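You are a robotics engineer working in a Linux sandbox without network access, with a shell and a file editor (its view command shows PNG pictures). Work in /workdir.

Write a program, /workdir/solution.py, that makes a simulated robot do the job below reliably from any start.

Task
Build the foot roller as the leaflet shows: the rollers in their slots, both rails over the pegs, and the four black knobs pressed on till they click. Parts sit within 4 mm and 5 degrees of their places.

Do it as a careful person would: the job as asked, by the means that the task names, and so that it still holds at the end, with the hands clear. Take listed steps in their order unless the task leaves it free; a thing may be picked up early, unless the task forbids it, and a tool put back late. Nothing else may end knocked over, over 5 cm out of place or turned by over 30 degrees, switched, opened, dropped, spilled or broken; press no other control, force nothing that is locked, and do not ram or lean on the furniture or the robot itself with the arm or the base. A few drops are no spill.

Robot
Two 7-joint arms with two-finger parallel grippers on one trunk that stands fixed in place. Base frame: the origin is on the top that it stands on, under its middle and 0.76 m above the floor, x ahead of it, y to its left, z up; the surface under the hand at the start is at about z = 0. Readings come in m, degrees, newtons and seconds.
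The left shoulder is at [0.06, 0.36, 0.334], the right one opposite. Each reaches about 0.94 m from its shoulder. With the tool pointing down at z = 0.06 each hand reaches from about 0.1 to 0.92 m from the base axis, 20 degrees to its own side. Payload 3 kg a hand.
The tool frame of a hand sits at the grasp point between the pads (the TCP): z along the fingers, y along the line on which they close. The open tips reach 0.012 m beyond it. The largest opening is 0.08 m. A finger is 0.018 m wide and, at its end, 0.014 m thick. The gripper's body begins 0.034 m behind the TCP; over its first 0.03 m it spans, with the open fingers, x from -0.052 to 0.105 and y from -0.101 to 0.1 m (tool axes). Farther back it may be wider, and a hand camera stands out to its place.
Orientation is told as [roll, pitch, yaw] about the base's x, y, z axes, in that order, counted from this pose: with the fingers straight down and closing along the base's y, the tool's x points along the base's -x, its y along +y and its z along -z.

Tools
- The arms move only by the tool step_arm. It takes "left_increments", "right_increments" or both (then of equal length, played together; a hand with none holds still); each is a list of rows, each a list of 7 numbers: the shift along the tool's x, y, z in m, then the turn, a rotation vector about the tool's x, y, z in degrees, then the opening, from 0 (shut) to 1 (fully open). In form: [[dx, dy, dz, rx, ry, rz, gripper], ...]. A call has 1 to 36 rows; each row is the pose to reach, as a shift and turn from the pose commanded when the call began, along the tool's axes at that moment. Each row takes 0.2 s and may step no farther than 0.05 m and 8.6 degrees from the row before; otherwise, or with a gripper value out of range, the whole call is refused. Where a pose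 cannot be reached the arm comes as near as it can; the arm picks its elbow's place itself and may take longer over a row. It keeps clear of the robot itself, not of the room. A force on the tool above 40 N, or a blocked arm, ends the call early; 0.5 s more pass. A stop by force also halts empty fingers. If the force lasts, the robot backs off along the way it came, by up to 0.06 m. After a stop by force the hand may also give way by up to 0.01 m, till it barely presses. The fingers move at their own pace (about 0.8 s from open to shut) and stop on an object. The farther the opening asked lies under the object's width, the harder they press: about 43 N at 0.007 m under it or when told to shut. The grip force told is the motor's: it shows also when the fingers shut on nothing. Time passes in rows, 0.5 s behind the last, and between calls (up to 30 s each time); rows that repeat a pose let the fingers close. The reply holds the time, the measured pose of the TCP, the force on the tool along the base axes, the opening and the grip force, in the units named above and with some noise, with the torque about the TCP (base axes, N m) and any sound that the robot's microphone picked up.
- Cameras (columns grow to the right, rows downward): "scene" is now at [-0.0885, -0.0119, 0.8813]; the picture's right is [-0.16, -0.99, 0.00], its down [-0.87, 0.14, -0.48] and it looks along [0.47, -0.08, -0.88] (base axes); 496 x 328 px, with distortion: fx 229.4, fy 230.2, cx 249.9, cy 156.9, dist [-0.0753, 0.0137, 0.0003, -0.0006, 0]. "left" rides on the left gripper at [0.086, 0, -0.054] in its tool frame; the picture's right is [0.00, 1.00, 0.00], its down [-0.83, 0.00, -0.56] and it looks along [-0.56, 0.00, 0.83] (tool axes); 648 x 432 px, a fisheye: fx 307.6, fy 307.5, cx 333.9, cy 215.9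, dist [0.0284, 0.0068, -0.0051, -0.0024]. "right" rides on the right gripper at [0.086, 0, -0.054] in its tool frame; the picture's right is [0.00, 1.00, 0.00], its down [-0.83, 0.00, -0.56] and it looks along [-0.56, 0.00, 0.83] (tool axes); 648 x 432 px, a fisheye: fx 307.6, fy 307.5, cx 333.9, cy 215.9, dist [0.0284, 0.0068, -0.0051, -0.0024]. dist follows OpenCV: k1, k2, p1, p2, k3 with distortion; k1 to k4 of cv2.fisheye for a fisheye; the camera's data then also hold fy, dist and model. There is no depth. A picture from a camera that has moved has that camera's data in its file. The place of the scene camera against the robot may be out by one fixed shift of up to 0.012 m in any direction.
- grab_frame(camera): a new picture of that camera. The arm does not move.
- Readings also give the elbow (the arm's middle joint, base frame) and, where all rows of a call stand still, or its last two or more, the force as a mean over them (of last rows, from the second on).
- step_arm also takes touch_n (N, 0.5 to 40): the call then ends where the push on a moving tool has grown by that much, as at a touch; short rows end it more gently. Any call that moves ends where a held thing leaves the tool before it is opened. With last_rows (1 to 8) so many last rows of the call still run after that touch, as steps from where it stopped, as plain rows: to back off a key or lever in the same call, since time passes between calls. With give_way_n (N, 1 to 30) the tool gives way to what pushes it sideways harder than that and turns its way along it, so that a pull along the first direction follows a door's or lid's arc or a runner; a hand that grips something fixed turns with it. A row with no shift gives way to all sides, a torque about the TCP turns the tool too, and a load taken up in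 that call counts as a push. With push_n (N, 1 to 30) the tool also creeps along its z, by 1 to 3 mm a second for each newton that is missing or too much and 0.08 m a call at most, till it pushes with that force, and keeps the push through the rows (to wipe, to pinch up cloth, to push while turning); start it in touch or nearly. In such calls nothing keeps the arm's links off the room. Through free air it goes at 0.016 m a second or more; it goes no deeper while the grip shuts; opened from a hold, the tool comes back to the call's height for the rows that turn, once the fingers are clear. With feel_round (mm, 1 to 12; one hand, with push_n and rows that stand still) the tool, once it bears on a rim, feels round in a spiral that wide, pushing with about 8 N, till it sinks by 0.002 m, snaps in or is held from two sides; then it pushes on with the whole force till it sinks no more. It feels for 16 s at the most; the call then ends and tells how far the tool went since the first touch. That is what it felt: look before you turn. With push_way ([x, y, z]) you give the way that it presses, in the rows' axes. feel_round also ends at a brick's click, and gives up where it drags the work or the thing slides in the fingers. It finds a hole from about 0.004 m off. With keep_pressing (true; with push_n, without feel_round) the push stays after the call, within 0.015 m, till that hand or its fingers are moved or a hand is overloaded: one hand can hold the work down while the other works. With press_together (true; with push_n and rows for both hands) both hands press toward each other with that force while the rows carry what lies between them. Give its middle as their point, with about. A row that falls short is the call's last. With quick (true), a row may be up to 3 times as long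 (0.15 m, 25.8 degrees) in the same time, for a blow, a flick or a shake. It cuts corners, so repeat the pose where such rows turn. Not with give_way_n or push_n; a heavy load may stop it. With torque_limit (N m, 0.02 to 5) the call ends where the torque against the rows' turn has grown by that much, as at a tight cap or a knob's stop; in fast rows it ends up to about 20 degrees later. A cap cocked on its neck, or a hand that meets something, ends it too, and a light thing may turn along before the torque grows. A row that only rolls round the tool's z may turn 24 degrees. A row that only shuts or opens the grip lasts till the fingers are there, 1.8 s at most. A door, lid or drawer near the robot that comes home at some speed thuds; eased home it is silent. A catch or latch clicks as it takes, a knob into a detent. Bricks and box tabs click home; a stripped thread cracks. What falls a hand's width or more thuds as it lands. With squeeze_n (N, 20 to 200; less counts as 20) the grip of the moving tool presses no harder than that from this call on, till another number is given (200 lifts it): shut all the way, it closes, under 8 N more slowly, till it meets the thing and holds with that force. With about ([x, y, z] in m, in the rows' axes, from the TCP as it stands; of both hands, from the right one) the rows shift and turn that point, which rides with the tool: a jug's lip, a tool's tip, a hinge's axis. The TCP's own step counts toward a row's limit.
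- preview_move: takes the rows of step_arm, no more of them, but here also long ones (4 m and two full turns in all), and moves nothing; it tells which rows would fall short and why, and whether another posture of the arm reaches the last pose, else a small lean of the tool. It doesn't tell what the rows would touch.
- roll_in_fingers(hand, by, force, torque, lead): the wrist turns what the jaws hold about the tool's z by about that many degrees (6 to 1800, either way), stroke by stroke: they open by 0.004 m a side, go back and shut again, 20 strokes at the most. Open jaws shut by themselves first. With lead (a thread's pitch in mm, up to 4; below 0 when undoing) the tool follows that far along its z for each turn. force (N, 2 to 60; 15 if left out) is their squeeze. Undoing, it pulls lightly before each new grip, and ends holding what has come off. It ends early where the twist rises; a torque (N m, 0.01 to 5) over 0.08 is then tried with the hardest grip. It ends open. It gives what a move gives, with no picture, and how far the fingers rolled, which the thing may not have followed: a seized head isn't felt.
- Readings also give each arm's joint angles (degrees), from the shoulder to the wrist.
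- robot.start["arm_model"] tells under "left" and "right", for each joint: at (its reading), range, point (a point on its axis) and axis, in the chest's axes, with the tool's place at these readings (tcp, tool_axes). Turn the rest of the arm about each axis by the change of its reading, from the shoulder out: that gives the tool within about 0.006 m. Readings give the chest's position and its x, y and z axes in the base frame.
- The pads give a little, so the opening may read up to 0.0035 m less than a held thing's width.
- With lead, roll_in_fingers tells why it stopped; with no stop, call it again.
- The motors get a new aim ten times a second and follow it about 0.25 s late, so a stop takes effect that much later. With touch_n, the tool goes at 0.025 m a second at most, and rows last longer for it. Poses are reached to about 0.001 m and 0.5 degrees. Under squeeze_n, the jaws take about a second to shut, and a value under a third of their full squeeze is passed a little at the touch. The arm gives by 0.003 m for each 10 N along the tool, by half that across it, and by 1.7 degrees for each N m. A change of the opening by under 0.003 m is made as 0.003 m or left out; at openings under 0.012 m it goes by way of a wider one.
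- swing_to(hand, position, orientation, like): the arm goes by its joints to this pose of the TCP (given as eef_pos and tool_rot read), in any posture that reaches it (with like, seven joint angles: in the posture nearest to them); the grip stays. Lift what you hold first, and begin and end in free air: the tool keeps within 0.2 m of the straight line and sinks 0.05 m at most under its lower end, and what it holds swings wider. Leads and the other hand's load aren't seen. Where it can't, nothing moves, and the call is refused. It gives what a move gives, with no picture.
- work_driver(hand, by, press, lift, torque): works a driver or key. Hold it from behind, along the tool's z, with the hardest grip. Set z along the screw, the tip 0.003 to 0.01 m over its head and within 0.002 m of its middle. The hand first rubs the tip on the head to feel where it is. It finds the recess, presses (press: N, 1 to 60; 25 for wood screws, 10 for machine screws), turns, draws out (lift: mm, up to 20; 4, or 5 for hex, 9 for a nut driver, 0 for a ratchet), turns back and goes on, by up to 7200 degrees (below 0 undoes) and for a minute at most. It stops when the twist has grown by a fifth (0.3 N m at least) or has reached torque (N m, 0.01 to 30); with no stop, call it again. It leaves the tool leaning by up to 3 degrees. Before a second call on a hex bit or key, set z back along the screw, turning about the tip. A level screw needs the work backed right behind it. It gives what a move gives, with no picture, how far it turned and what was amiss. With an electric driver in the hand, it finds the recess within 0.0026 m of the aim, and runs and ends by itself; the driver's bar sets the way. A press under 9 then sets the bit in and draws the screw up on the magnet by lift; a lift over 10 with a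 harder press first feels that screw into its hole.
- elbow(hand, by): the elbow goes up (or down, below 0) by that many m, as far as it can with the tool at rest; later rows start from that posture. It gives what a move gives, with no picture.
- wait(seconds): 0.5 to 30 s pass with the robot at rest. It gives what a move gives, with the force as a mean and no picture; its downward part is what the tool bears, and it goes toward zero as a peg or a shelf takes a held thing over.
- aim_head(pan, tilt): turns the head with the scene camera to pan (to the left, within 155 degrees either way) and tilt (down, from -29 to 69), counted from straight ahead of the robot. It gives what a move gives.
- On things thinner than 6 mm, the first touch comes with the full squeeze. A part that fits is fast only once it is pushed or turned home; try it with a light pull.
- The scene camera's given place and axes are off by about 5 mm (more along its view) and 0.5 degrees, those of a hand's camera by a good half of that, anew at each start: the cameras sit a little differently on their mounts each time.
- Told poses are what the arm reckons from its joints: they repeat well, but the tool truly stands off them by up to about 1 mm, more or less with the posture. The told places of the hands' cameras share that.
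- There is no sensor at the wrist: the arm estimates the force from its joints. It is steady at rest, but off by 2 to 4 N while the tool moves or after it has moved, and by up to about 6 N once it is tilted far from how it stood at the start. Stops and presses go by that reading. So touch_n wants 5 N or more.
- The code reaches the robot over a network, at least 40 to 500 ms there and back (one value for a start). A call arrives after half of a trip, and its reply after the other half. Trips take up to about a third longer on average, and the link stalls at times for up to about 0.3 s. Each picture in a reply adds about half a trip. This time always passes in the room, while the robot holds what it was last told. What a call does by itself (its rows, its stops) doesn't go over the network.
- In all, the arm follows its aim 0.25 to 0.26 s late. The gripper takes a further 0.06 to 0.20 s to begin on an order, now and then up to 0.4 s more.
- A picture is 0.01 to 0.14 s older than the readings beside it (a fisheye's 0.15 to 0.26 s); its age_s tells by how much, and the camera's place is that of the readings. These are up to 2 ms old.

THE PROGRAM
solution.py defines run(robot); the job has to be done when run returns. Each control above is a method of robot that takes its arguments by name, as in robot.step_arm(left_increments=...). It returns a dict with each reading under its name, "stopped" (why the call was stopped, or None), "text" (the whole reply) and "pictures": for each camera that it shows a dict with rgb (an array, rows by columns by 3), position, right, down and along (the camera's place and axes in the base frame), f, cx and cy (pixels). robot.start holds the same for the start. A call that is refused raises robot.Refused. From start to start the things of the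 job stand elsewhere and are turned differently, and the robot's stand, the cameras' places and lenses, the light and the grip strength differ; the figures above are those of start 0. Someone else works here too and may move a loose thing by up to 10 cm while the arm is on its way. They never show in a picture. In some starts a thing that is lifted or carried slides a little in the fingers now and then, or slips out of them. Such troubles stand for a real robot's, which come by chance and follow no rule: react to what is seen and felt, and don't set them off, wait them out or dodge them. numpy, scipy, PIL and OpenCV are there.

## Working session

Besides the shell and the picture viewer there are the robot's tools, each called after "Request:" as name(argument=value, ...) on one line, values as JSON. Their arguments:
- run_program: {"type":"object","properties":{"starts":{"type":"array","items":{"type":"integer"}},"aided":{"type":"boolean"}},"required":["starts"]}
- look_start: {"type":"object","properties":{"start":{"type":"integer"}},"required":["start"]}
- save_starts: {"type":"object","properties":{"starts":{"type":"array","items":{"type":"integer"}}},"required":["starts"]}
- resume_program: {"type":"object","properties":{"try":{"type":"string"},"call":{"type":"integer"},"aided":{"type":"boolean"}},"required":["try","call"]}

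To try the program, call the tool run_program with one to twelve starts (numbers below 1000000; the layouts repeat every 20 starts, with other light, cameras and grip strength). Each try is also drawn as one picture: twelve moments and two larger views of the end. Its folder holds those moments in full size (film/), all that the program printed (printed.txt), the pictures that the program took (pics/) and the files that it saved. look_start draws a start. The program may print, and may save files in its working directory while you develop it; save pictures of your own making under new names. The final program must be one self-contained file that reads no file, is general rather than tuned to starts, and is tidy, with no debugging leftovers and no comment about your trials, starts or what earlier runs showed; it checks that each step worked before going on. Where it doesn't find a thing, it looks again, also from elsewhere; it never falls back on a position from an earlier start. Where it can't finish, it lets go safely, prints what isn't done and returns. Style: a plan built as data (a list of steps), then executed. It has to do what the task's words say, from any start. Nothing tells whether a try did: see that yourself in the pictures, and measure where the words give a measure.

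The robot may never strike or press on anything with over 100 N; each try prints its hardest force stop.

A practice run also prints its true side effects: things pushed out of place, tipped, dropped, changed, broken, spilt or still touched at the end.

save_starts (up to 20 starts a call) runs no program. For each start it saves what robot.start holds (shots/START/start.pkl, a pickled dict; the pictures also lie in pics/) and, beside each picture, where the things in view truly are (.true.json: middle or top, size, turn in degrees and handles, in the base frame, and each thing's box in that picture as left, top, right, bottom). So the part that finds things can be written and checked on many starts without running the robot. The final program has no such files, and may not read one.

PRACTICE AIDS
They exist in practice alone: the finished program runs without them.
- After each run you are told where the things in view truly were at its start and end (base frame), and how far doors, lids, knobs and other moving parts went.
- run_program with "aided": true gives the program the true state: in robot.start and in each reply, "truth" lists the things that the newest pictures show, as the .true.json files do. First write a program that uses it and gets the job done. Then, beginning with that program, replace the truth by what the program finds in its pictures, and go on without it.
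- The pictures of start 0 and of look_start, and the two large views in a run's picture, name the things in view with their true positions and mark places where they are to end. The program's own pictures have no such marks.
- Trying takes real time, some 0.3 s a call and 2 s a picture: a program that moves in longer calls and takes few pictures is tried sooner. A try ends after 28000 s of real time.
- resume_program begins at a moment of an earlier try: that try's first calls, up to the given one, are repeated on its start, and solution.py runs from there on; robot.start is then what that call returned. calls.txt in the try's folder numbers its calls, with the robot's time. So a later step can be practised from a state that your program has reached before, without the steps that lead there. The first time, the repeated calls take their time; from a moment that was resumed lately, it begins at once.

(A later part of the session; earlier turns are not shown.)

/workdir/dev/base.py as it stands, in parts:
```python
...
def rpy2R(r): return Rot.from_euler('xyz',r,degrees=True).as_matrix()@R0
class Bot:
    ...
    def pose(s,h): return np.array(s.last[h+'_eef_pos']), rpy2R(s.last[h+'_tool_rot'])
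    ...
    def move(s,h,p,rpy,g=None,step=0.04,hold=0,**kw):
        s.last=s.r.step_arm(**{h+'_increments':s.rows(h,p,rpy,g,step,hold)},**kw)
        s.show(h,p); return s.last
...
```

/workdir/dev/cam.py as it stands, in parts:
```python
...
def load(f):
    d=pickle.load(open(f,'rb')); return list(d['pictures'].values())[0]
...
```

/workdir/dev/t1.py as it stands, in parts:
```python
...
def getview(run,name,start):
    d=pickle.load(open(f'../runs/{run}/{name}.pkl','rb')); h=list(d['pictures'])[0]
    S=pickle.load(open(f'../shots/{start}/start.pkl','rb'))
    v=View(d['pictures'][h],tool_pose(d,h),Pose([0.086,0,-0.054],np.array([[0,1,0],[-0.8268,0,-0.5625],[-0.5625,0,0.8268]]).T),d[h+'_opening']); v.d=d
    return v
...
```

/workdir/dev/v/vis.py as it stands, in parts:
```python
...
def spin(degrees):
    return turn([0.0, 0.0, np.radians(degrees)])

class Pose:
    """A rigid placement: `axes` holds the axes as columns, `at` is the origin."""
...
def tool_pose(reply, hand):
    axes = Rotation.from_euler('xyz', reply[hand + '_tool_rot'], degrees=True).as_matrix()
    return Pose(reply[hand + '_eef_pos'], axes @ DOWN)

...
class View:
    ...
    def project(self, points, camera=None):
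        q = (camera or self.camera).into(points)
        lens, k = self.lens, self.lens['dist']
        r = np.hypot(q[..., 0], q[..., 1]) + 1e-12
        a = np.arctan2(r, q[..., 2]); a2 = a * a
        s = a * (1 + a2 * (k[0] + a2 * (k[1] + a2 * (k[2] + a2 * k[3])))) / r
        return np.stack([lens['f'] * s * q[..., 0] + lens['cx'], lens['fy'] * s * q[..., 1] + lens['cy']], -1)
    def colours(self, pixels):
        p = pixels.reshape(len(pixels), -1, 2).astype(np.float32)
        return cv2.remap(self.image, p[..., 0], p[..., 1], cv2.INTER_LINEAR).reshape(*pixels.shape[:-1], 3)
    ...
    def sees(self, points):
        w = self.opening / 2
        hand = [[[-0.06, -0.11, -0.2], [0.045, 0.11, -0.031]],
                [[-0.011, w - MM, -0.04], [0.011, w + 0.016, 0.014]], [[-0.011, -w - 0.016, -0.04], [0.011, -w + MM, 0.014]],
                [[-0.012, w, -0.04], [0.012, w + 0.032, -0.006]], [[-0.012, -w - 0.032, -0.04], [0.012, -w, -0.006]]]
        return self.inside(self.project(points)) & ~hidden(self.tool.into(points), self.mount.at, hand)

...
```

Request:
run_program(starts=[0,101,102,103,105,106], aided=true)

```text
start 0: the program ran to its end; ended at 118 s after 227 calls; force stops 0; side effects: none; picture: runs/007_start0/film.png
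truly, at the start (base frame, m): foot roller frame middle [0.322, -0.035, 0.034], turned -94.0 degrees; ribbed roller middle [0.316, 0.194, 0.021], turned -4.0 degrees; knobbly roller middle [0.223, 0.201, 0.021], turned -4.0 degrees; beaded roller middle [0.27, 0.197, 0.021], turned -4.0 degrees; beaded roller middle [0.41, 0.187, 0.021], turned -4.0 degrees; knobbly roller middle [0.459, 0.183, 0.021], turned 176.0 degrees; ribbed roller middle [0.365, 0.19, 0.021], turned 176.0 degrees; keeper rail middle [0.338, -0.197, 0.021], turned -93.0 degrees; keeper rail middle [0.335, -0.251, 0.021], turned -93.0 degrees; press knob middle [0.242, -0.309, 0.014], turned -93.0 degrees; press knob middle [0.302, -0.313, 0.014], turned -93.0 degrees; press knob middle [0.361, -0.316, 0.014], turned -93.0 degrees; press knob middle [0.421, -0.319, 0.014], turned -93.0 degrees; table box left latch middle [0.287, -0.427, 0.119], turned to 148.0 degrees (shut 0.0, open 150.0); foot roller leaflet middle [0.657, -0.065, 0.133], turned -86.0 degrees; right foot roller parts tray middle [0.335, -0.254, 0.008], turned -93.0 degrees
truly, at the end (base frame, m): foot roller frame middle [0.322, -0.035, 0.034], turned -94.0 degrees; ribbed roller middle [0.316, 0.194, 0.021], turned -4.0 degrees; knobbly roller middle [0.223, 0.201, 0.021], turned -4.0 degrees; beaded roller middle [0.27, 0.197, 0.021], turned -4.0 degrees; beaded roller middle [0.41, 0.187, 0.021], turned -4.0 degrees; knobbly roller middle [0.459, 0.183, 0.021], turned 176.0 degrees; ribbed roller middle [0.365, 0.19, 0.021], turned 176.0 degrees; keeper rail middle [0.338, -0.197, 0.021], turned -93.0 degrees; keeper rail middle [0.335, -0.251, 0.021], turned -93.0 degrees; press knob middle [0.242, -0.309, 0.014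], turned -93.0 degrees; press knob middle [0.302, -0.313, 0.014], turned -93.0 degrees; press knob middle [0.361, -0.316, 0.014], turned -93.0 degrees; press knob middle [0.421, -0.319, 0.014], turned -93.0 degrees; right foot roller parts tray middle [0.335, -0.254, 0.008], turned -93.0 degrees; table box left latch middle [0.287, -0.427, 0.119], turned to 148.0 degrees (shut 0.0, open 150.0); table box right latch middle [0.293, -0.774, 0.119], turned to 148.0 degrees (shut 0.0, open 150.0)
truly, parts that move: table box left latch turns from 0 (shut) to 150 (open) degrees: 148 at the start, 148 to 148 on the way, 148 at the end; table box right latch turns from 0 (shut) to 150 (open) degrees: 148 at the start, 148 to 148 on the way, 148 at the end
, 100.4, 9.5, 104.2, -13.2]
(0.206, -0.315) row 1, 2 (row 1: the arm would mee | row 1, 2 (row 1: the arm would mee | row 1, 2 (row 1: the arm would mee | row 1, 2 (row 1: the arm would mee | row 1, 2 (row 1: the arm would mee | row 1, 2 (row 1: the arm would mee | row 1, 2 (row 1: the arm would mee
(0.242, -0.309) row 1, 2 (row 1: the arm would mee | row 1, 2 (row 1: the arm would mee | ok | ok | ok | ok | ok
(0.27, -0.32) ok | ok | ok | ok | ok | ok | ok
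(0.252, -0.362) row 1, 2 (row 1: BODY;  0.036 m an | row 1, 2 (row 1: the arm would mee | row 1, 2 (row 1: the arm would mee | row 1 (row 1: the arm would meet t | row 1 (row 1: the arm would meet t | row 1 (row 1: the arm would meet t | row 1 (row 1: the arm would meet t
(0.267, -0.402) ok | ok | ok | ok | ok | ok | ok
(0.25, -0.413) row 1, 2 (row 1: BODY;  0.058 m an | row 1, 2 (row 1: BODY;  0.046 m an | row 1, 2 (row 1: the arm would mee | row 1 (row 1: the arm would meet t | row 1 (row 1: the arm would meet t | row 1 (row 1: the arm would meet t | row 1 (row 1: the arm would meet t
(0.31, -0.413) ok | ok | ok | ok | ok | ok | ok
PARK [0.3, -0.75, 0.45] [0.2989, -0.7501, 0.4514] [-45.4, -19.1, -11.2, 121.0, -3.9, 77.9, -55.3]
(0.206, -0.315) row 1, 2 (row 1: BODY;  0.048 m an | row 1, 2 (row 1: the arm would mee | row 1, 2 (row 1: the arm would mee | row 1, 2 (row 1: the arm would mee | row 1, 2 (row 1: the arm would mee | row 1, 2 (row 1: the arm would mee | row 1, 2 (row 1: the arm would mee
(0.242, -0.309) row 1, 2 (row 1: the arm would mee | row 1, 2 (row 1: the arm would mee | ok | ok | ok | ok | ok
(0.27, -0.32) ok | ok | ok | ok | ok | ok | ok
(0.252, -0.362) row 1, 2 (row 1: the arm would mee | row 1, 2 (row 1: the arm would mee | row 1 (row 1: the arm would meet t | row 1 (row 1: the arm would meet t | row 1 (row 1: the arm would meet t | row 1 (row 1: the arm would meet t | row 1 (row 1: the arm would meet t
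(0.267, -0.402) row 1 (row 1: the arm would meet t | row 1 (row 1: the arm would meet t | row 1 (row 1: the arm would meet t | row 1 (row 1: the arm would meet t | row 1 (row 1: the arm would meet t | row 1 (row 1: the arm would meet t | row 1 (row 1: the arm would meet t
(0.25, -0.413) row 1, 2 (row 1: BODY;  0.059 m an | row 1, 2 (row 1: the arm would mee | row 1, 2 (row 1: the arm would mee | row 1 (row 1: the arm would meet t | row 1 (row 1: the arm would meet t | row 1 (row 1: the arm would meet t | row 1, 2 (row 1: the arm would mee
(0.31, -0.413) ok | ok | ok | ok | ok | ok | ok

start 101: the program ran to its end; ended at 49 s after 26 calls; force stops 0; side effects: none; picture: runs/007_start101/film.png
truly, at the start (base frame, m): foot roller frame middle [0.391, -0.018, 0.034], turned -89.0 degrees; ribbed roller middle [0.367, 0.207, 0.021], turned -4.0 degrees; knobbly roller middle [0.273, 0.213, 0.021], turned -4.0 degrees; beaded roller middle [0.32, 0.21, 0.021], turned -4.0 degrees; beaded roller middle [0.461, 0.201, 0.021], turned -4.0 degrees; knobbly roller middle [0.509, 0.197, 0.021], turned 176.0 degrees; ribbed roller middle [0.416, 0.204, 0.021], turned 176.0 degrees; keeper rail middle [0.375, -0.192, 0.021], turned -94.0 degrees; keeper rail middle [0.372, -0.245, 0.021], turned -94.0 degrees; press knob middle [0.278, -0.302, 0.014], turned -94.0 degrees; press knob middle [0.338, -0.306, 0.014], turned -94.0 degrees; press knob middle [0.398, -0.31, 0.014], turned -94.0 degrees; press knob middle [0.457, -0.314, 0.014], turned -94.0 degrees; left foot roller parts tray middle [0.391, 0.205, 0.013], turned -94.0 degrees; foot roller leaflet middle [0.714, -0.059, 0.133], turned -93.0 degrees; table box left latch middle [0.337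, -0.427, 0.119], turned to 148.0 degrees (shut 0.0, open 150.0)
truly, at the end (base frame, m): foot roller frame middle [0.391, -0.018, 0.034], turned -89.0 degrees; ribbed roller middle [0.367, 0.207, 0.021], turned -4.0 degrees; knobbly roller middle [0.273, 0.213, 0.021], turned -4.0 degrees; beaded roller middle [0.32, 0.21, 0.021], turned -4.0 degrees; beaded roller middle [0.461, 0.201, 0.021], turned -4.0 degrees; knobbly roller middle [0.509, 0.197, 0.021], turned 176.0 degrees; ribbed roller middle [0.416, 0.204, 0.021], turned 176.0 degrees; keeper rail middle [0.375, -0.192, 0.021], turned -94.0 degrees; keeper rail middle [0.372, -0.245, 0.021], turned -94.0 degrees; press knob middle [0.278, -0.302, 0.014], turned -94.0 degrees; press knob middle [0.338, -0.306, 0.014], turned -94.0 degrees; press knob middle [0.398, -0.31, 0.014], turned -94.0 degrees; press knob middle [0.457, -0.314, 0.014], turned -94.0 degrees; table box left latch middle [0.337, -0.427, 0.119], turned to 148.0 degrees (shut 0.0, open 150.0); left foot roller parts tray middle [0.391, 0.205, 0.013], turned -94.0 degrees; right foot roller parts tray middle [0.372, -0.248, 0.008], turned -94.0 degrees
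truly, parts that move: table box left latch turns from 0 (shut) to 150 (open) degrees: 148 at the start, 148 to 148 on the way, 148 at the end; table box right latch turns from 0 (shut) to 150 (open) degrees: 148 at the start, 148 to 148 on the way, 148 at the end
SNAP right_over
SNAP right_cal0
SNAP right_cal1
SNAP right_cal2
SNAP left_over
SNAP left_cal0
SNAP left_cal1
SNAP left_cal2

start 102: the program ran to its end; ended at 46 s after 26 calls; force stops 0; side effects: none; picture: runs/007_start102/film.png
truly, at the start (base frame, m): foot roller frame middle [0.357, -0.029, 0.034], turned -82.0 degrees; ribbed roller middle [0.361, 0.195, 0.021], turned -1.0 degrees; knobbly roller middle [0.267, 0.196, 0.021], turned -1.0 degrees; beaded roller middle [0.314, 0.195, 0.021], turned -1.0 degrees; beaded roller middle [0.455, 0.193, 0.021], turned -1.0 degrees; knobbly roller middle [0.504, 0.193, 0.021], turned 179.0 degrees; ribbed roller middle [0.41, 0.194, 0.021], turned 179.0 degrees; keeper rail middle [0.383, -0.199, 0.021], turned -86.0 degrees; keeper rail middle [0.387, -0.253, 0.021], turned -86.0 degrees; press knob middle [0.302, -0.322, 0.014], turned -86.0 degrees; press knob middle [0.362, -0.318, 0.014], turned -86.0 degrees; press knob middle [0.421, -0.314, 0.014], turned -86.0 degrees; press knob middle [0.481, -0.31, 0.014], turned -86.0 degrees; table box left latch middle [0.337, -0.427, 0.119], turned to 148.0 degrees (shut 0.0, open 150.0); right foot roller parts tray middle [0.387, -0.256, 0.008], turned -86.0 degrees; foot roller leaflet middle [0.693, -0.005, 0.133], turned -99.0 degrees
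truly, at the end (base frame, m): foot roller frame middle [0.357, -0.029, 0.034], turned -82.0 degrees; ribbed roller middle [0.361, 0.195, 0.021], turned -1.0 degrees; knobbly roller middle [0.267, 0.196, 0.021], turned -1.0 degrees; beaded roller middle [0.314, 0.195, 0.021], turned -1.0 degrees; beaded roller middle [0.455, 0.193, 0.021], turned -1.0 degrees; knobbly roller middle [0.504, 0.193, 0.021], turned 179.0 degrees; ribbed roller middle [0.41, 0.194, 0.021], turned 179.0 degrees; keeper rail middle [0.383, -0.199, 0.021], turned -86.0 degrees; keeper rail middle [0.387, -0.253, 0.021], turned -86.0 degrees; press knob middle [0.302, -0.322, 0.014], turned -86.0 degrees; press knob middle [0.362, -0.318, 0.014], turned -86.0 degrees; press knob middle [0.421, -0.314, 0.014], turned -86.0 degrees; press knob middle [0.481, -0.31, 0.014], turned -86.0 degrees; table box left latch middle [0.337, -0.427, 0.119], turned to 148.0 degrees (shut 0.0, open 150.0); left foot roller parts tray middle [0.386, 0.194, 0.013], turned -91.0 degrees; right foot roller parts tray middle [0.387, -0.256, 0.008], turned -86.0 degrees
truly, parts that move: table box left latch turns from 0 (shut) to 150 (open) degrees: 148 at the start, 148 to 148 on the way, 148 at the end; table box right latch turns from 0 (shut) to 150 (open) degrees: 148 at the start, 148 to 148 on the way, 148 at the end
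SNAP right_over
SNAP right_cal0
SNAP right_cal1
SNAP right_cal2
SNAP left_over
SNAP left_cal0
SNAP left_cal1
SNAP left_cal2

start 103: the program ran to its end; ended at 52 s after 26 calls; force stops 0; side effects: none; picture: runs/007_start103/film.png
truly, at the start (base frame, m): foot roller frame middle [0.323, -0.048, 0.034], turned -92.0 degrees; ribbed roller middle [0.307, 0.19, 0.021], turned 11.0 degrees; knobbly roller middle [0.215, 0.172, 0.021], turned 11.0 degrees; beaded roller middle [0.261, 0.181, 0.021], turned 11.0 degrees; beaded roller middle [0.4, 0.208, 0.021], turned 11.0 degrees; knobbly roller middle [0.447, 0.217, 0.021], turned -169.0 degrees; ribbed roller middle [0.355, 0.199, 0.021], turned -169.0 degrees; keeper rail middle [0.34, -0.196, 0.021], turned -90.0 degrees; keeper rail middle [0.34, -0.25, 0.021], turned -90.0 degrees; press knob middle [0.25, -0.313, 0.014], turned -90.0 degrees; press knob middle [0.31, -0.313, 0.014], turned -90.0 degrees; press knob middle [0.37, -0.313, 0.014], turned -90.0 degrees; press knob middle [0.43, -0.313, 0.014], turned -90.0 degrees; table box left latch middle [0.287, -0.427, 0.119], turned to 148.0 degrees (shut 0.0, open 150.0); foot roller leaflet middle [0.661, -0.084, 0.133], turned -96.0 degrees; right foot roller parts tray middle [0.34, -0.253, 0.008], turned -90.0 degrees
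truly, at the end (base frame, m): foot roller frame middle [0.323, -0.048, 0.034], turned -92.0 degrees; ribbed roller middle [0.307, 0.19, 0.021], turned 11.0 degrees; knobbly roller middle [0.215, 0.172, 0.021], turned 11.0 degrees; beaded roller middle [0.261, 0.181, 0.021], turned 11.0 degrees; beaded roller middle [0.4, 0.208, 0.021], turned 11.0 degrees; knobbly roller middle [0.447, 0.217, 0.021], turned -169.0 degrees; ribbed roller middle [0.355, 0.199, 0.021], turned -169.0 degrees; keeper rail middle [0.34, -0.196, 0.021], turned -90.0 degrees; keeper rail middle [0.34, -0.25, 0.021], turned -90.0 degrees; press knob middle [0.25, -0.313, 0.014], turned -90.0 degrees; press knob middle [0.31, -0.313, 0.014], turned -90.0 degrees; press knob middle [0.37, -0.313, 0.014], turned -90.0 degrees; press knob middle [0.43, -0.313, 0.014], turned -90.0 degrees; right foot roller parts tray middle [0.34, -0.253, 0.008], turned -90.0 degrees; table box left latch middle [0.287, -0.427, 0.119], turned to 148.0 degrees (shut 0.0, open 150.0); left foot roller parts tray middle [0.331, 0.194, 0.013], turned -79.0 degrees
truly, parts that move: table box left latch turns from 0 (shut) to 150 (open) degrees: 148 at the start, 148 to 148 on the way, 148 at the end; table box carry handle turns from 0 (shut) to 92 (open) degrees: -0 at the start, -0 to -0 on the way, -0 at the end
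SNAP right_over
SNAP right_cal0
SNAP right_cal1
SNAP right_cal2
SNAP left_over
SNAP left_cal0
SNAP left_cal1
SNAP left_cal2

start 105: the program ran to its end; ended at 50 s after 26 calls; force stops 0; side effects: none; picture: runs/007_start105/film.png
truly, at the start (base frame, m): foot roller frame middle [0.324, -0.036, 0.034], turned -85.0 degrees; ribbed roller middle [0.322, 0.194, 0.021], turned 7.0 degrees; knobbly roller middle [0.229, 0.183, 0.021], turned 7.0 degrees; beaded roller middle [0.276, 0.189, 0.021], turned 7.0 degrees; beaded roller middle [0.416, 0.205, 0.021], turned 7.0 degrees; knobbly roller middle [0.464, 0.211, 0.021], turned -173.0 degrees; ribbed roller middle [0.371, 0.2, 0.021], turned -173.0 degrees; keeper rail middle [0.329, -0.201, 0.021], turned -91.0 degrees; keeper rail middle [0.328, -0.255, 0.021], turned -91.0 degrees; press knob middle [0.236, -0.316, 0.014], turned -91.0 degrees; press knob middle [0.296, -0.317, 0.014], turned -91.0 degrees; press knob middle [0.356, -0.319, 0.014], turned -91.0 degrees; press knob middle [0.416, -0.32, 0.014], turned -91.0 degrees; foot roller leaflet middle [0.638, 0.008, 0.133], turned -88.0 degrees; table box left latch middle [0.287, -0.427, 0.119], turned to 148.0 degrees (shut 0.0, open 150.0); right foot roller parts tray middle [0.328, -0.258, 0.008], turned -91.0 degrees
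truly, at the end (base frame, m): foot roller frame middle [0.324, -0.036, 0.034], turned -85.0 degrees; ribbed roller middle [0.322, 0.194, 0.021], turned 7.0 degrees; knobbly roller middle [0.229, 0.183, 0.021], turned 7.0 degrees; beaded roller middle [0.276, 0.189, 0.021], turned 7.0 degrees; beaded roller middle [0.416, 0.205, 0.021], turned 7.0 degrees; knobbly roller middle [0.464, 0.211, 0.021], turned -173.0 degrees; ribbed roller middle [0.371, 0.2, 0.021], turned -173.0 degrees; keeper rail middle [0.329, -0.201, 0.021], turned -91.0 degrees; keeper rail middle [0.328, -0.255, 0.021], turned -91.0 degrees; press knob middle [0.236, -0.316, 0.014], turned -91.0 degrees; press knob middle [0.296, -0.317, 0.014], turned -91.0 degrees; press knob middle [0.356, -0.319, 0.014], turned -91.0 degrees; press knob middle [0.416, -0.32, 0.014], turned -91.0 degrees; right foot roller parts tray middle [0.328, -0.258, 0.008], turned -91.0 degrees; left foot roller parts tray middle [0.347, 0.197, 0.013], turned -83.0 degrees; table box left latch middle [0.287, -0.427, 0.119], turned to 148.0 degrees (shut 0.0, open 150.0)
truly, parts that move: table box left latch turns from 0 (shut) to 150 (open) degrees: 148 at the start, 148 to 148 on the way, 148 at the end; table box right latch turns from 0 (shut) to 150 (open) degrees: 148 at the start, 148 to 148 on the way, 148 at the end
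SNAP right_over
SNAP right_cal0
SNAP right_cal1
SNAP right_cal2
SNAP left_over
SNAP left_cal0
SNAP left_cal1
SNAP left_cal2

start 106: the program ran to its end; ended at 44 s after 26 calls; force stops 0; side effects: none; picture: runs/007_start106/film.png
truly, at the start (base frame, m): foot roller frame middle [0.264, -0.052, 0.034], turned -88.0 degrees; ribbed roller middle [0.254, 0.17, 0.021], turned 3.0 degrees; knobbly roller middle [0.16, 0.165, 0.021], turned 3.0 degrees; beaded roller middle [0.207, 0.168, 0.021], turned 3.0 degrees; beaded roller middle [0.348, 0.175, 0.021], turned 3.0 degrees; knobbly roller middle [0.397, 0.178, 0.021], turned -177.0 degrees; ribbed roller middle [0.303, 0.173, 0.021], turned -177.0 degrees; keeper rail middle [0.299, -0.202, 0.021], turned -88.0 degrees; keeper rail middle [0.301, -0.256, 0.021], turned -88.0 degrees; press knob middle [0.213, -0.322, 0.014], turned -88.0 degrees; press knob middle [0.273, -0.32, 0.014], turned -88.0 degrees; press knob middle [0.333, -0.318, 0.014], turned -88.0 degrees; press knob middle [0.392, -0.316, 0.014], turned -88.0 degrees; foot roller leaflet middle [0.598, -0.086, 0.133], turned -98.0 degrees; table box left latch middle [0.237, -0.427, 0.119], turned to 148.0 degrees (shut 0.0, open 150.0); right foot roller parts tray middle [0.301, -0.259, 0.008], turned -88.0 degrees
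truly, at the end (base frame, m): foot roller frame middle [0.264, -0.052, 0.034], turned -88.0 degrees; ribbed roller middle [0.254, 0.17, 0.021], turned 3.0 degrees; knobbly roller middle [0.16, 0.165, 0.021], turned 3.0 degrees; beaded roller middle [0.207, 0.168, 0.021], turned 3.0 degrees; beaded roller middle [0.348, 0.175, 0.021], turned 3.0 degrees; knobbly roller middle [0.397, 0.178, 0.021], turned -177.0 degrees; ribbed roller middle [0.303, 0.173, 0.021], turned -177.0 degrees; keeper rail middle [0.299, -0.202, 0.021], turned -88.0 degrees; keeper rail middle [0.301, -0.256, 0.021], turned -88.0 degrees; press knob middle [0.213, -0.322, 0.014], turned -88.0 degrees; press knob middle [0.273, -0.32, 0.014], turned -88.0 degrees; press knob middle [0.333, -0.318, 0.014], turned -88.0 degrees; press knob middle [0.392, -0.316, 0.014], turned -88.0 degrees; right foot roller parts tray middle [0.301, -0.259, 0.008], turned -88.0 degrees; left foot roller parts tray middle [0.278, 0.172, 0.013], turned -87.0 degrees; table box left latch middle [0.237, -0.427, 0.119], turned to 148.0 degrees (shut 0.0, open 150.0)
truly, parts that move: table box left latch turns from 0 (shut) to 150 (open) degrees: 148 at the start, 148 to 148 on the way, 148 at the end; table box carry handle turns from 0 (shut) to 92 (open) degrees: -0 at the start, -0 to -0 on the way, -0 at the end
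SNAP right_over
SNAP right_cal0
SNAP right_cal1
SNAP right_cal2
SNAP left_over
SNAP left_cal0
SNAP left_cal1
SNAP left_cal2
```

```bash
cd /workdir; grep -v SNAP runs/007_start0/printed.txt | sed -e 's/row 1, 2 ([^|]*/XX /g' -e 's/row 1 ([^|]*/h /g' -e 's/row 2 ([^|]*/lo /g'; sed -n 22,30p runs/007_start0/calls.txt | cut -c1-300
```

```text
PARK [0.42, -0.52, 0.38] [0.4201, -0.5193, 0.3796] [-39.8, -29.9, 13.8, 140.3, 7.6, 69.2, -30.3]
(0.206, -0.315) XX | XX | XX | XX | XX | XX | XX 
(0.242, -0.309) XX | XX | ok | ok | ok | ok | ok
(0.27, -0.32) ok | ok | ok | ok | ok | ok | ok
(0.252, -0.362) XX | XX | h | h | h | h | h 
(0.267, -0.402) ok | ok | ok | ok | ok | ok | ok
(0.25, -0.413) XX | XX | XX | h | h | h | h 
(0.31, -0.413) ok | ok | ok | ok | ok | ok | ok
PARK [0.62, -0.45, 0.45] [0.6199, -0.4491, 0.4507] [-34.1, 0.7, 25.2, 100.3, -0.2, 79.0, -9.0]
(0.206, -0.315) XX | XX | XX | XX | XX | XX | XX 
(0.242, -0.309) XX | XX | ok | ok | ok | ok | ok
(0.27, -0.32) ok | ok | ok | ok | ok | ok | ok
(0.252, -0.362) XX | XX | h | h | h | h | h 
(0.267, -0.402) ok | ok | ok | ok | ok | ok | ok
(0.25, -0.413) XX | XX | XX | h | h | h | h 
(0.31, -0.413) ok | ok | ok | ok | ok | ok | ok
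PARK [0.45, -0.38, 0.62] [0.449, -0.3802, 0.6188] [-34.8, -26.7, 21.4, 100.4, 9.5, 104.2, -13.2]
(0.206, -0.315) XX | XX | XX | XX | XX | XX | XX 
(0.242, -0.309) XX | XX | ok | ok | ok | ok | ok
(0.27, -0.32) ok | ok | ok | ok | ok | ok | ok
(0.252, -0.362) XX | XX | XX | h | h | h | h 
(0.267, -0.402) ok | ok | ok | ok | ok | ok | ok
(0.25, -0.413) XX | XX | XX | h | h | h | h 
(0.31, -0.413) ok | ok | ok | ok | ok | ok | ok
PARK [0.3, -0.75, 0.45] [0.2989, -0.7501, 0.4514] [-45.4, -19.1, -11.2, 121.0, -3.9, 77.9, -55.3]
(0.206, -0.315) XX | XX | XX | XX | XX | XX | XX 
(0.242, -0.309) XX | XX | ok | ok | ok | ok | ok
(0.27, -0.32) ok | ok | ok | ok | ok | ok | ok
(0.252, -0.362) XX | XX | h | h | h | h | h 
(0.267, -0.402) h | h | h | h | h | h | h 
(0.25, -0.413) XX | XX | XX | h | h | h | XX 
(0.31, -0.413) ok | ok | ok | ok | ok | ok | ok
22 42.3 s step_arm
23 42.7 s grab_frame
24 45.8 s step_arm
25 46.1 s grab_frame
26 49.3 s step_arm
27 50.9 s step_arm
28 51.9 s step_arm
29 52.2 s preview_move
30 52.5 s preview_move
```

```bash
cd /workdir && cat dev/base.py > solution.py && cat >> solution.py <<'E'
PARK={'left':[0.42,0.52,0.38],'right':[0.42,-0.52,0.38]}
def run(robot):
    b=Bot(robot); b.show=lambda *a:None
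    for h in ('left','right'):
        p,_=b.pose(h); b.move(h,[p[0],p[1],0.36],[0,0,0]); b.move(h,PARK[h],[0,0,0])
    b.move('left',[0.4,0.2,0.3],[0,0,0]); b.move('left',[0.33,-0.12,0.15],[0,0,-120])
    for park,like in (([0.42,-0.52,0.38],None),([0.45,-0.42,0.55],0),([0.42,-0.36,0.6],[0,-30,0,110,0,100,0]),([0.42,-0.45,0.5],[15,-25,-25,125,-10,85,0])):
        if like:
            try: b.last=robot.swing_to(hand='right',position=park,orientation=[0,0,0],like=like)
            except robot.Refused as e: print(e)
        else: b.move('right',park,[0,0,0])
        if like==0: b.last=robot.elbow(hand='right',by=0.2)
        print('PARK',park,b.last['right_eef_pos'],b.last['right_joint angles'],b.last['right_elbow'])
        for x,y in ((0.19,-0.315),(0.206,-0.315),(0.252,-0.362),(0.25,-0.413),(0.31,-0.413)):
          line=[]
          for t in (0,8,14):
            out=''
            for yaw in (-90,-105,-120,-135,-150,-165):
                p0,Ra=b.pose('left'); Rb=rpy2R([0,0,yaw])@Rot.from_rotvec([0,-np.radians(t),0]).as_matrix()
                rv=Rot.from_matrix(Ra.T@Rb).as_rotvec(degrees=True)
                rows=[[*map(float,Ra.T@(np.array(p)-p0)),*map(float,rv),0.5] for p in ([x,y,0.09],[x,y,0.06],[x,y,0.022])]
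                r=robot.preview_move(left_increments=rows); k=[k for k in r if 'fall short' in k]
                s='' if not k else str(r[k[0]]).split('(')[0]
                out+='X' if '3' in s else '6' if '2' in s else '9' if '1' in s else '.'
            line.append(out)
          print((x,y),line)
    print(Rb[:,2])
E
```

```text
(no output)
```

Request:
run_program(starts=[0], aided=true)

```text
start 0: the program ran to its end; ended at 130 s after 371 calls; force stops 0; side effects: none; picture: runs/008_start0/film.png
truly, at the start (base frame, m): foot roller frame middle [0.322, -0.035, 0.034], turned -94.0 degrees; ribbed roller middle [0.316, 0.194, 0.021], turned -4.0 degrees; knobbly roller middle [0.223, 0.201, 0.021], turned -4.0 degrees; beaded roller middle [0.27, 0.197, 0.021], turned -4.0 degrees; beaded roller middle [0.41, 0.187, 0.021], turned -4.0 degrees; knobbly roller middle [0.459, 0.183, 0.021], turned 176.0 degrees; ribbed roller middle [0.365, 0.19, 0.021], turned 176.0 degrees; keeper rail middle [0.338, -0.197, 0.021], turned -93.0 degrees; keeper rail middle [0.335, -0.251, 0.021], turned -93.0 degrees; press knob middle [0.242, -0.309, 0.014], turned -93.0 degrees; press knob middle [0.302, -0.313, 0.014], turned -93.0 degrees; press knob middle [0.361, -0.316, 0.014], turned -93.0 degrees; press knob middle [0.421, -0.319, 0.014], turned -93.0 degrees; table box left latch middle [0.287, -0.427, 0.119], turned to 148.0 degrees (shut 0.0, open 150.0); foot roller leaflet middle [0.657, -0.065, 0.133], turned -86.0 degrees; right foot roller parts tray middle [0.335, -0.254, 0.008], turned -93.0 degrees
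truly, at the end (base frame, m): foot roller frame middle [0.322, -0.035, 0.034], turned -94.0 degrees; ribbed roller middle [0.316, 0.194, 0.021], turned -4.0 degrees; knobbly roller middle [0.223, 0.201, 0.021], turned -4.0 degrees; beaded roller middle [0.27, 0.197, 0.021], turned -4.0 degrees; beaded roller middle [0.41, 0.187, 0.021], turned -4.0 degrees; knobbly roller middle [0.459, 0.183, 0.021], turned 176.0 degrees; ribbed roller middle [0.365, 0.19, 0.021], turned 176.0 degrees; keeper rail middle [0.338, -0.197, 0.021], turned -93.0 degrees; keeper rail middle [0.335, -0.251, 0.021], turned -93.0 degrees; press knob middle [0.242, -0.309, 0.014], turned -93.0 degrees; press knob middle [0.302, -0.313, 0.014], turned -93.0 degrees; press knob middle [0.361, -0.316, 0.014], turned -93.0 degrees; press knob middle [0.421, -0.319, 0.014], turned -93.0 degrees; right foot roller parts tray middle [0.335, -0.254, 0.008], turned -93.0 degrees; table box left latch middle [0.287, -0.427, 0.119], turned to 148.0 degrees (shut 0.0, open 150.0); foot roller leaflet middle [0.657, -0.065, 0.133], turned -86.0 degrees
truly, parts that move: table box left latch turns from 0 (shut) to 150 (open) degrees: 148 at the start, 148 to 148 on the way, 148 at the end
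PARK [0.42, -0.52, 0.38] [0.4202, -0.5199, 0.3803] [-8.5, -30.0, -13.5, 140.3, -7.2, 69.1, -18.1] [-0.0301, -0.3659, 0.6479]
(0.19, -0.315) ['XXXXXX', 'XXXXXX', 'XXXXXX']
(0.206, -0.315) ['XXXXXX', 'XXX...', 'XX....']
(0.252, -0.362) ['XXX...', 'XX....', 'XX....']
(0.25, -0.413) ['XXX999', 'XXX...', 'XX....']
(0.31, -0.413) ['XXXXXX', '....XX', '....XX']
PARK [0.45, -0.42, 0.55] [0.4506, -0.4201, 0.5495] [-3.8, -27.2, -3.5, 113.9, -1.7, 93.5, -7.0] [-0.011, -0.3602, 0.6531]
(0.19, -0.315) ['XXXXXX', 'XXXXXX', 'XXXXXX']
(0.206, -0.315) ['XXXXXX', 'XXX...', 'XX....']
(0.252, -0.362) ['XXX...', 'XX....', 'XX....']
(0.25, -0.413) ['XXX...', 'XXX...', 'XX....']
(0.31, -0.413) ['XXXXXX', '....XX', '....XX']
PARK [0.42, -0.36, 0.6] [0.4202, -0.3602, 0.6005] [-0.1, -30.3, 0.1, 108.6, -0.1, 101.5, 0.2] [-0.0281, -0.3599, 0.6491]
(0.19, -0.315) ['XXXXXX', 'XXXXXX', 'XXXXXX']
(0.206, -0.315) ['XXXXXX', 'XXX...', 'XX....']
(0.252, -0.362) ['XX....', 'XX....', 'XX....']
(0.25, -0.413) ['XXX...', 'XXX...', 'XX....']
(0.31, -0.413) ['XXXXXX', '....XX', '....XX']
PARK [0.42, -0.45, 0.5] [0.4201, -0.4499, 0.4999] [7.9, -35.0, -15.7, 126.0, -8.8, 87.9, -4.6] [-0.052, -0.3981, 0.638]
(0.19, -0.315) ['XXXXXX', 'XXXXXX', 'XXXXXX']
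(0.206, -0.315) ['XXXXXX', 'XXX...', 'XX....']
(0.252, -0.362) ['XX....', 'XX....', 'XX....']
(0.25, -0.413) ['XXX...', 'XXX...', 'XX....']
(0.31, -0.413) ['XXXXXX', '....XX', '....XX']
[-0.23367861 -0.06261399 -0.97029573]
```

```bash
cd /workdir/dev && cat > t3.py <<'E'
from t1 import *
import json,glob
M=Pose([0.086,0,-0.054],np.array([[0,1,0],[-0.8268,0,-0.5625],[-0.5625,0,0.8268]]).T)
def chroma(c): 
    l=np.log(c+4); return np.stack([l[...,0]-l[...,1],l[...,1]-l[...,2],np.log(c.mean(-1)+4)],-1)
def table(v):
    x,y=np.meshgrid(np.arange(0.1,0.6,0.004),np.arange(-0.45,0.35,0.004)); P=np.stack([x,y,0*x],-1).reshape(-1,3); P=P[v.sees(P)]
    c=chroma(v.colours(v.project(P))); m=np.array([0.14,0.26])
    for r in (0.15,0.1,0.06,0.05,0.04,0.04,0.04):
        k=np.hypot(*(c[:,:2]-m).T)<r; m=np.median(c[k,:2],0)
    return np.median(c[k],0)
rng=np.random.default_rng(0); C={}
def add(v,things,tb):
    for t in things:
        n=t['name']
        if 'centre' not in t or 'yaw' not in t: continue
        F=Pose(t['centre'],spin(t['yaw'])); u=rng.uniform(-1,1,(30,3))
        if n.endswith(' roller'): P=u*[0.003,0.05,0.003]
        elif n=='keeper rail': P=u*[0.002,0.07,0]+[0,0,.005]
        elif n=='press knob': P=u[:10]*.002
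        elif n=='foot roller frame': P=np.r_[u*[0.02,.1,0]+[0,0,-.024],u*[.002,.01,0]+[.072,0,.01],u*[.002,.01,0]+[-.072,0,.01]]
        elif n.startswith('right foot'): P=u*[.004,.1,0]+[.036,0,-.004]
        else: continue
        P=F.out(P); P=P[v.sees(P)]
        if len(P): C.setdefault(n,[]).append(chroma(v.colours(v.project(P)))-tb)
        if n=='foot roller frame':
            P=F.out(u*[.08,.02,0]+[0,.18,-.034]); P=P[v.sees(P)]
            if len(P): C.setdefault('table',[]).append(chroma(v.colours(v.project(P)))-tb)
if __name__=='__main__':
  for s in range(20):
    S=pickle.load(open(f'../shots/{s}/start.pkl','rb'))
    for h in('left','right'):
        v=View(S['pictures'][h],tool_pose(S,h),M,0.08); tb=table(v); print(tb,end=' ')
        add(v,json.load(open(f'../shots/{s}/pics/000_{h}.true.json'))['things'],tb)
  print()
  for r in glob.glob('../runs/007_*'):
    for h in ('left','right'):
        for n in ('over','cal0','cal1','cal2'):
            v=getview(r[8:],h+'_'+n,0); T=v.d['truth']; T=T['things'] if isinstance(T,dict) else T
            if n=='over': tb=table(v)
            print(table(v),end=' '); add(v,T,tb)
        print()
  im=np.full((800,1600,3),255,np.uint8); col={'foot roller frame':(0,140,255),'ribbed roller':(200,0,200),'knobbly roller':(0,200,0),'beaded roller':(0,0,255),'keeper rail':(0,60,120),'press knob':(0,0,0),'table':(0,220,220)}
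  for k in range(-20,20):
    for o in (300,1100): cv2.line(im,(o+k*50,0),(o+k*50,800),(220,220,220) if k else (0,0,0)) if -6<=k<10 else 0
    cv2.line(im,(0,400+k*50),(1600,400+k*50),(220,220,220) if k else (0,0,0))
  for n in C:
    c=np.vstack(C[n]); print(n,len(c),np.percentile(c,[5,50,95],axis=0).T.round(2).tolist())
    for a,b,l in c[::2]:
        cv2.circle(im,(int(300+a*500),int(400-b*500)),1,col.get(n,(255,100,0)),-1) if a<1 else 0; cv2.circle(im,(int(1100+a*500),int(400-l*200)),1,col.get(n,(255,100,0)),-1) if a>-.6 else 0
  cv2.imwrite('../pics/m.png',im)
E
python3 t3.py
```

```text
[0.15 0.21 4.59] [0.14 0.24 4.62] [0.13 0.22 4.93] [0.09 0.19 4.87] [0.16 0.23 4.79] [0.2  0.25 4.82] [0.14 0.24 4.83] [0.15 0.26 4.74] [0.1  0.2  4.72] [0.13 0.24 4.8 ] [0.1  0.26 4.78] [0.07 0.22 4.77] [0.14 0.2  4.77] [0.16 0.2  4.64] [0.16 0.32 4.75] [0.14 0.29 4.7 ] [0.13 0.27 4.79] [0.14 0.28 4.58] [0.13 0.23 4.68] [0.17 0.26 4.65] [0.09 0.19 4.65] [0.07 0.18 4.63] [0.11 0.21 4.81] [0.17 0.26 4.72] [0.09 0.22 4.65] [0.11 0.25 4.5 ] [0.17 0.3  4.69] [0.16 0.3  4.63] [0.08 0.22 4.93] [0.14 0.26 5.21] [0.15 0.22 4.95] [0.18 0.22 4.71] [0.17 0.22 4.63] [0.2  0.29 4.62] [0.15 0.23 4.32] [0.1  0.22 4.47] [0.12 0.2  4.65] [0.15 0.24 4.72] [0.15 0.25 4.48] [0.19 0.29 4.61] 
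[0.15 0.31 4.91] [0.15 0.3  5.  ] [0.15 0.31 4.96] [0.15 0.28 4.78] 
[0.13 0.3  4.95] [0.13 0.29 4.94] [0.13 0.31 4.95] [0.13 0.27 4.91] 
[0.12 0.26 4.93] [0.12 0.27 4.87] [0.12 0.26 4.89] [0.11 0.23 4.89] 
[0.07 0.23 4.84] [0.07 0.23 4.85] [0.07 0.23 4.83] [0.07 0.2  4.87] 
[0.17 0.28 4.68] [0.17 0.28 4.78] [0.17 0.28 4.59] [0.16 0.27 4.67] 
[0.14 0.26 4.64] [0.14 0.27 4.7 ] [0.14 0.27 4.58] [0.13 0.24 4.51] 
[0.15 0.22 4.59] [0.15 0.22 4.58] [0.15 0.22 4.62] [0.14 0.2  4.49] 
[0.14 0.24 4.68] [0.15 0.25 4.64] [0.14 0.24 4.69] [0.14 0.22 4.67] 
[0.09 0.22 4.94] [0.1  0.23 4.87] [0.1  0.23 4.87] [0.1  0.23 4.86] 
[0.13 0.24 4.93] [0.13 0.25 4.85] [0.13 0.24 4.96] [0.13 0.23 4.84] 
[0.12 0.24 4.93] [0.13 0.24 4.9 ] [0.12 0.24 5.01] [0.12 0.23 4.92] 
[0.12 0.23 4.86] [0.13 0.24 4.73] [0.12 0.24 4.81] [0.12 0.22 4.79] 
table 2163 [[-0.02, 0.01, 0.03], [-0.04, 0.01, 0.05], [-0.13, 0.03, 0.17]]
knobbly roller 2203 [[-1.1, -0.98, -0.84], [0.31, 0.38, 0.45], [-0.96, -0.53, -0.31]]
foot roller frame 4915 [[0.07, 0.1, 0.14], [0.06, 0.11, 0.16], [-0.29, -0.0, 0.21]]
keeper rail 2799 [[0.15, 0.21, 0.25], [-0.06, 0.02, 0.08], [-0.6, -0.42, -0.26]]
press knob 1558 [[-0.16, -0.12, -0.1], [-0.29, -0.25, -0.21], [-1.59, -1.14, -0.76]]
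right foot roller parts tray 1079 [[-0.14, -0.12, 0.2], [-0.26, -0.23, -0.0], [-0.42, 0.12, 0.26]]
beaded roller 2269 [[0.6, 0.81, 0.97], [-0.2, -0.15, -0.1], [-0.81, -0.45, -0.16]]
ribbed roller 2305 [[0.02, 0.09, 0.17], [-0.18, -0.12, -0.05], [-1.3, -0.94, -0.66]]
```

View /workdir/pics/m.png

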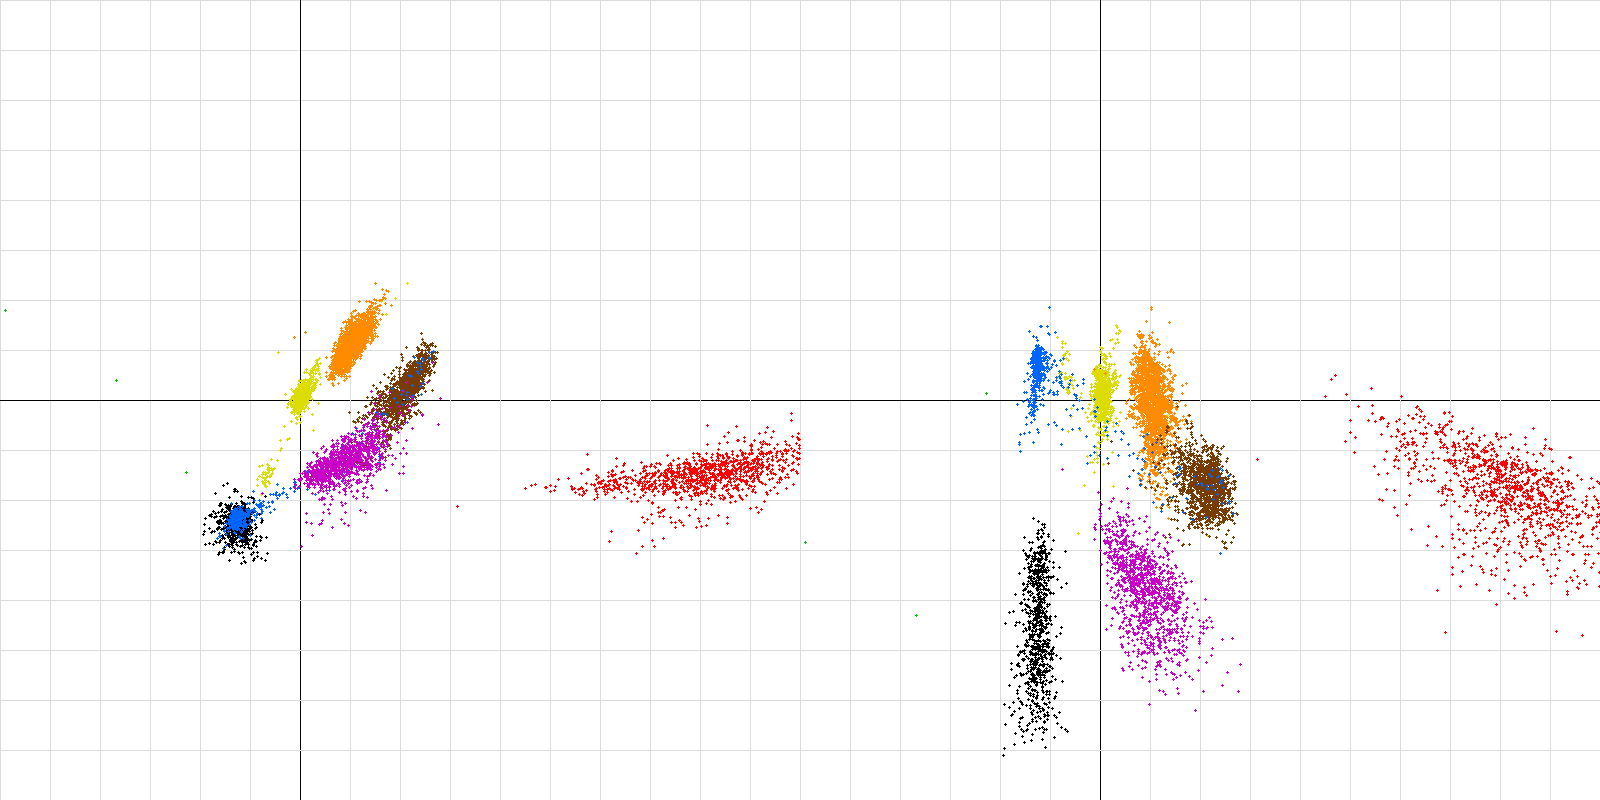

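```bash
cd /workdir/dev && cat > t4.py <<'E'
from t3 import *
def shade(c):
    l=np.log(c+4); return np.stack([(l[...,0]-l[...,2])/2,(l[...,0]+l[...,2])/2-l[...,1],np.log(c.mean(-1)+4)],-1)
CL=[('table',(0.01,0,-0.1),(0.04,0.02,0.4)),('grey',(-0.175,0.055,0.0),(0.05,0.025,0.35)),('wood',(0.115,-0.005,-0.05),(0.04,0.02,0.35)),('wood',(0.24,-0.02,-0.65),(0.09,0.035,0.45)),
('rail',(0.115,0.095,-0.5),(0.055,0.028,0.35)),('ribbed',(0.0,0.105,-1.15),(0.07,0.035,0.4)),('knob',(-0.185,0.065,-1.35),(0.055,0.04,0.4)),('beaded',(0.33,0.48,-0.55),(0.14,0.13,0.5)),('knobbly',(-0.3,-0.68,-0.6),(0.15,0.2,0.5))]
def classify(c,tb):
    f=shade(c)-tb
    L=np.stack([(1+(((f-m)/s)**2).sum(-1)/6)**-4.5 for n,m,s in CL],-1); return L/(L.sum(-1,keepdims=True)+0.003)
PAL=np.array([(230,230,120),(200,200,255),(255,160,0),(200,110,0),(130,60,20),(200,0,200),(0,0,0),(255,0,0),(0,200,0)])
ims=[]
for run,ref,names in [('006_start7','over',['over','ro4_pre','ro5_above']),('006_start11','over',['over','ro4_above','kn1_side']),('006_start4','over',['over','ro2_hover','all_done']),('006_start4','calL1',['ra0_pre','ra1_side','rails_done'])]:
    t=table(getview(run,ref,0)); tb=np.array([(t[0]+t[1])/2,(t[0]-t[1])/2,t[2]])
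    for n in names:
        v=getview(run,n,0); L=classify(v.image,tb); im=(L@PAL+(1-L.sum(-1,keepdims=True))*[0,160,255]).astype(np.uint8); ims.append(cv2.resize(im[::-1,::-1],None,fx=.85,fy=.85))
cv2.imwrite('../pics/m.png',np.vstack([np.hstack(ims[i:i+3]) for i in range(0,12,3)])[...,::-1])
E
python3 t4.py
```

```text
(no output)
```

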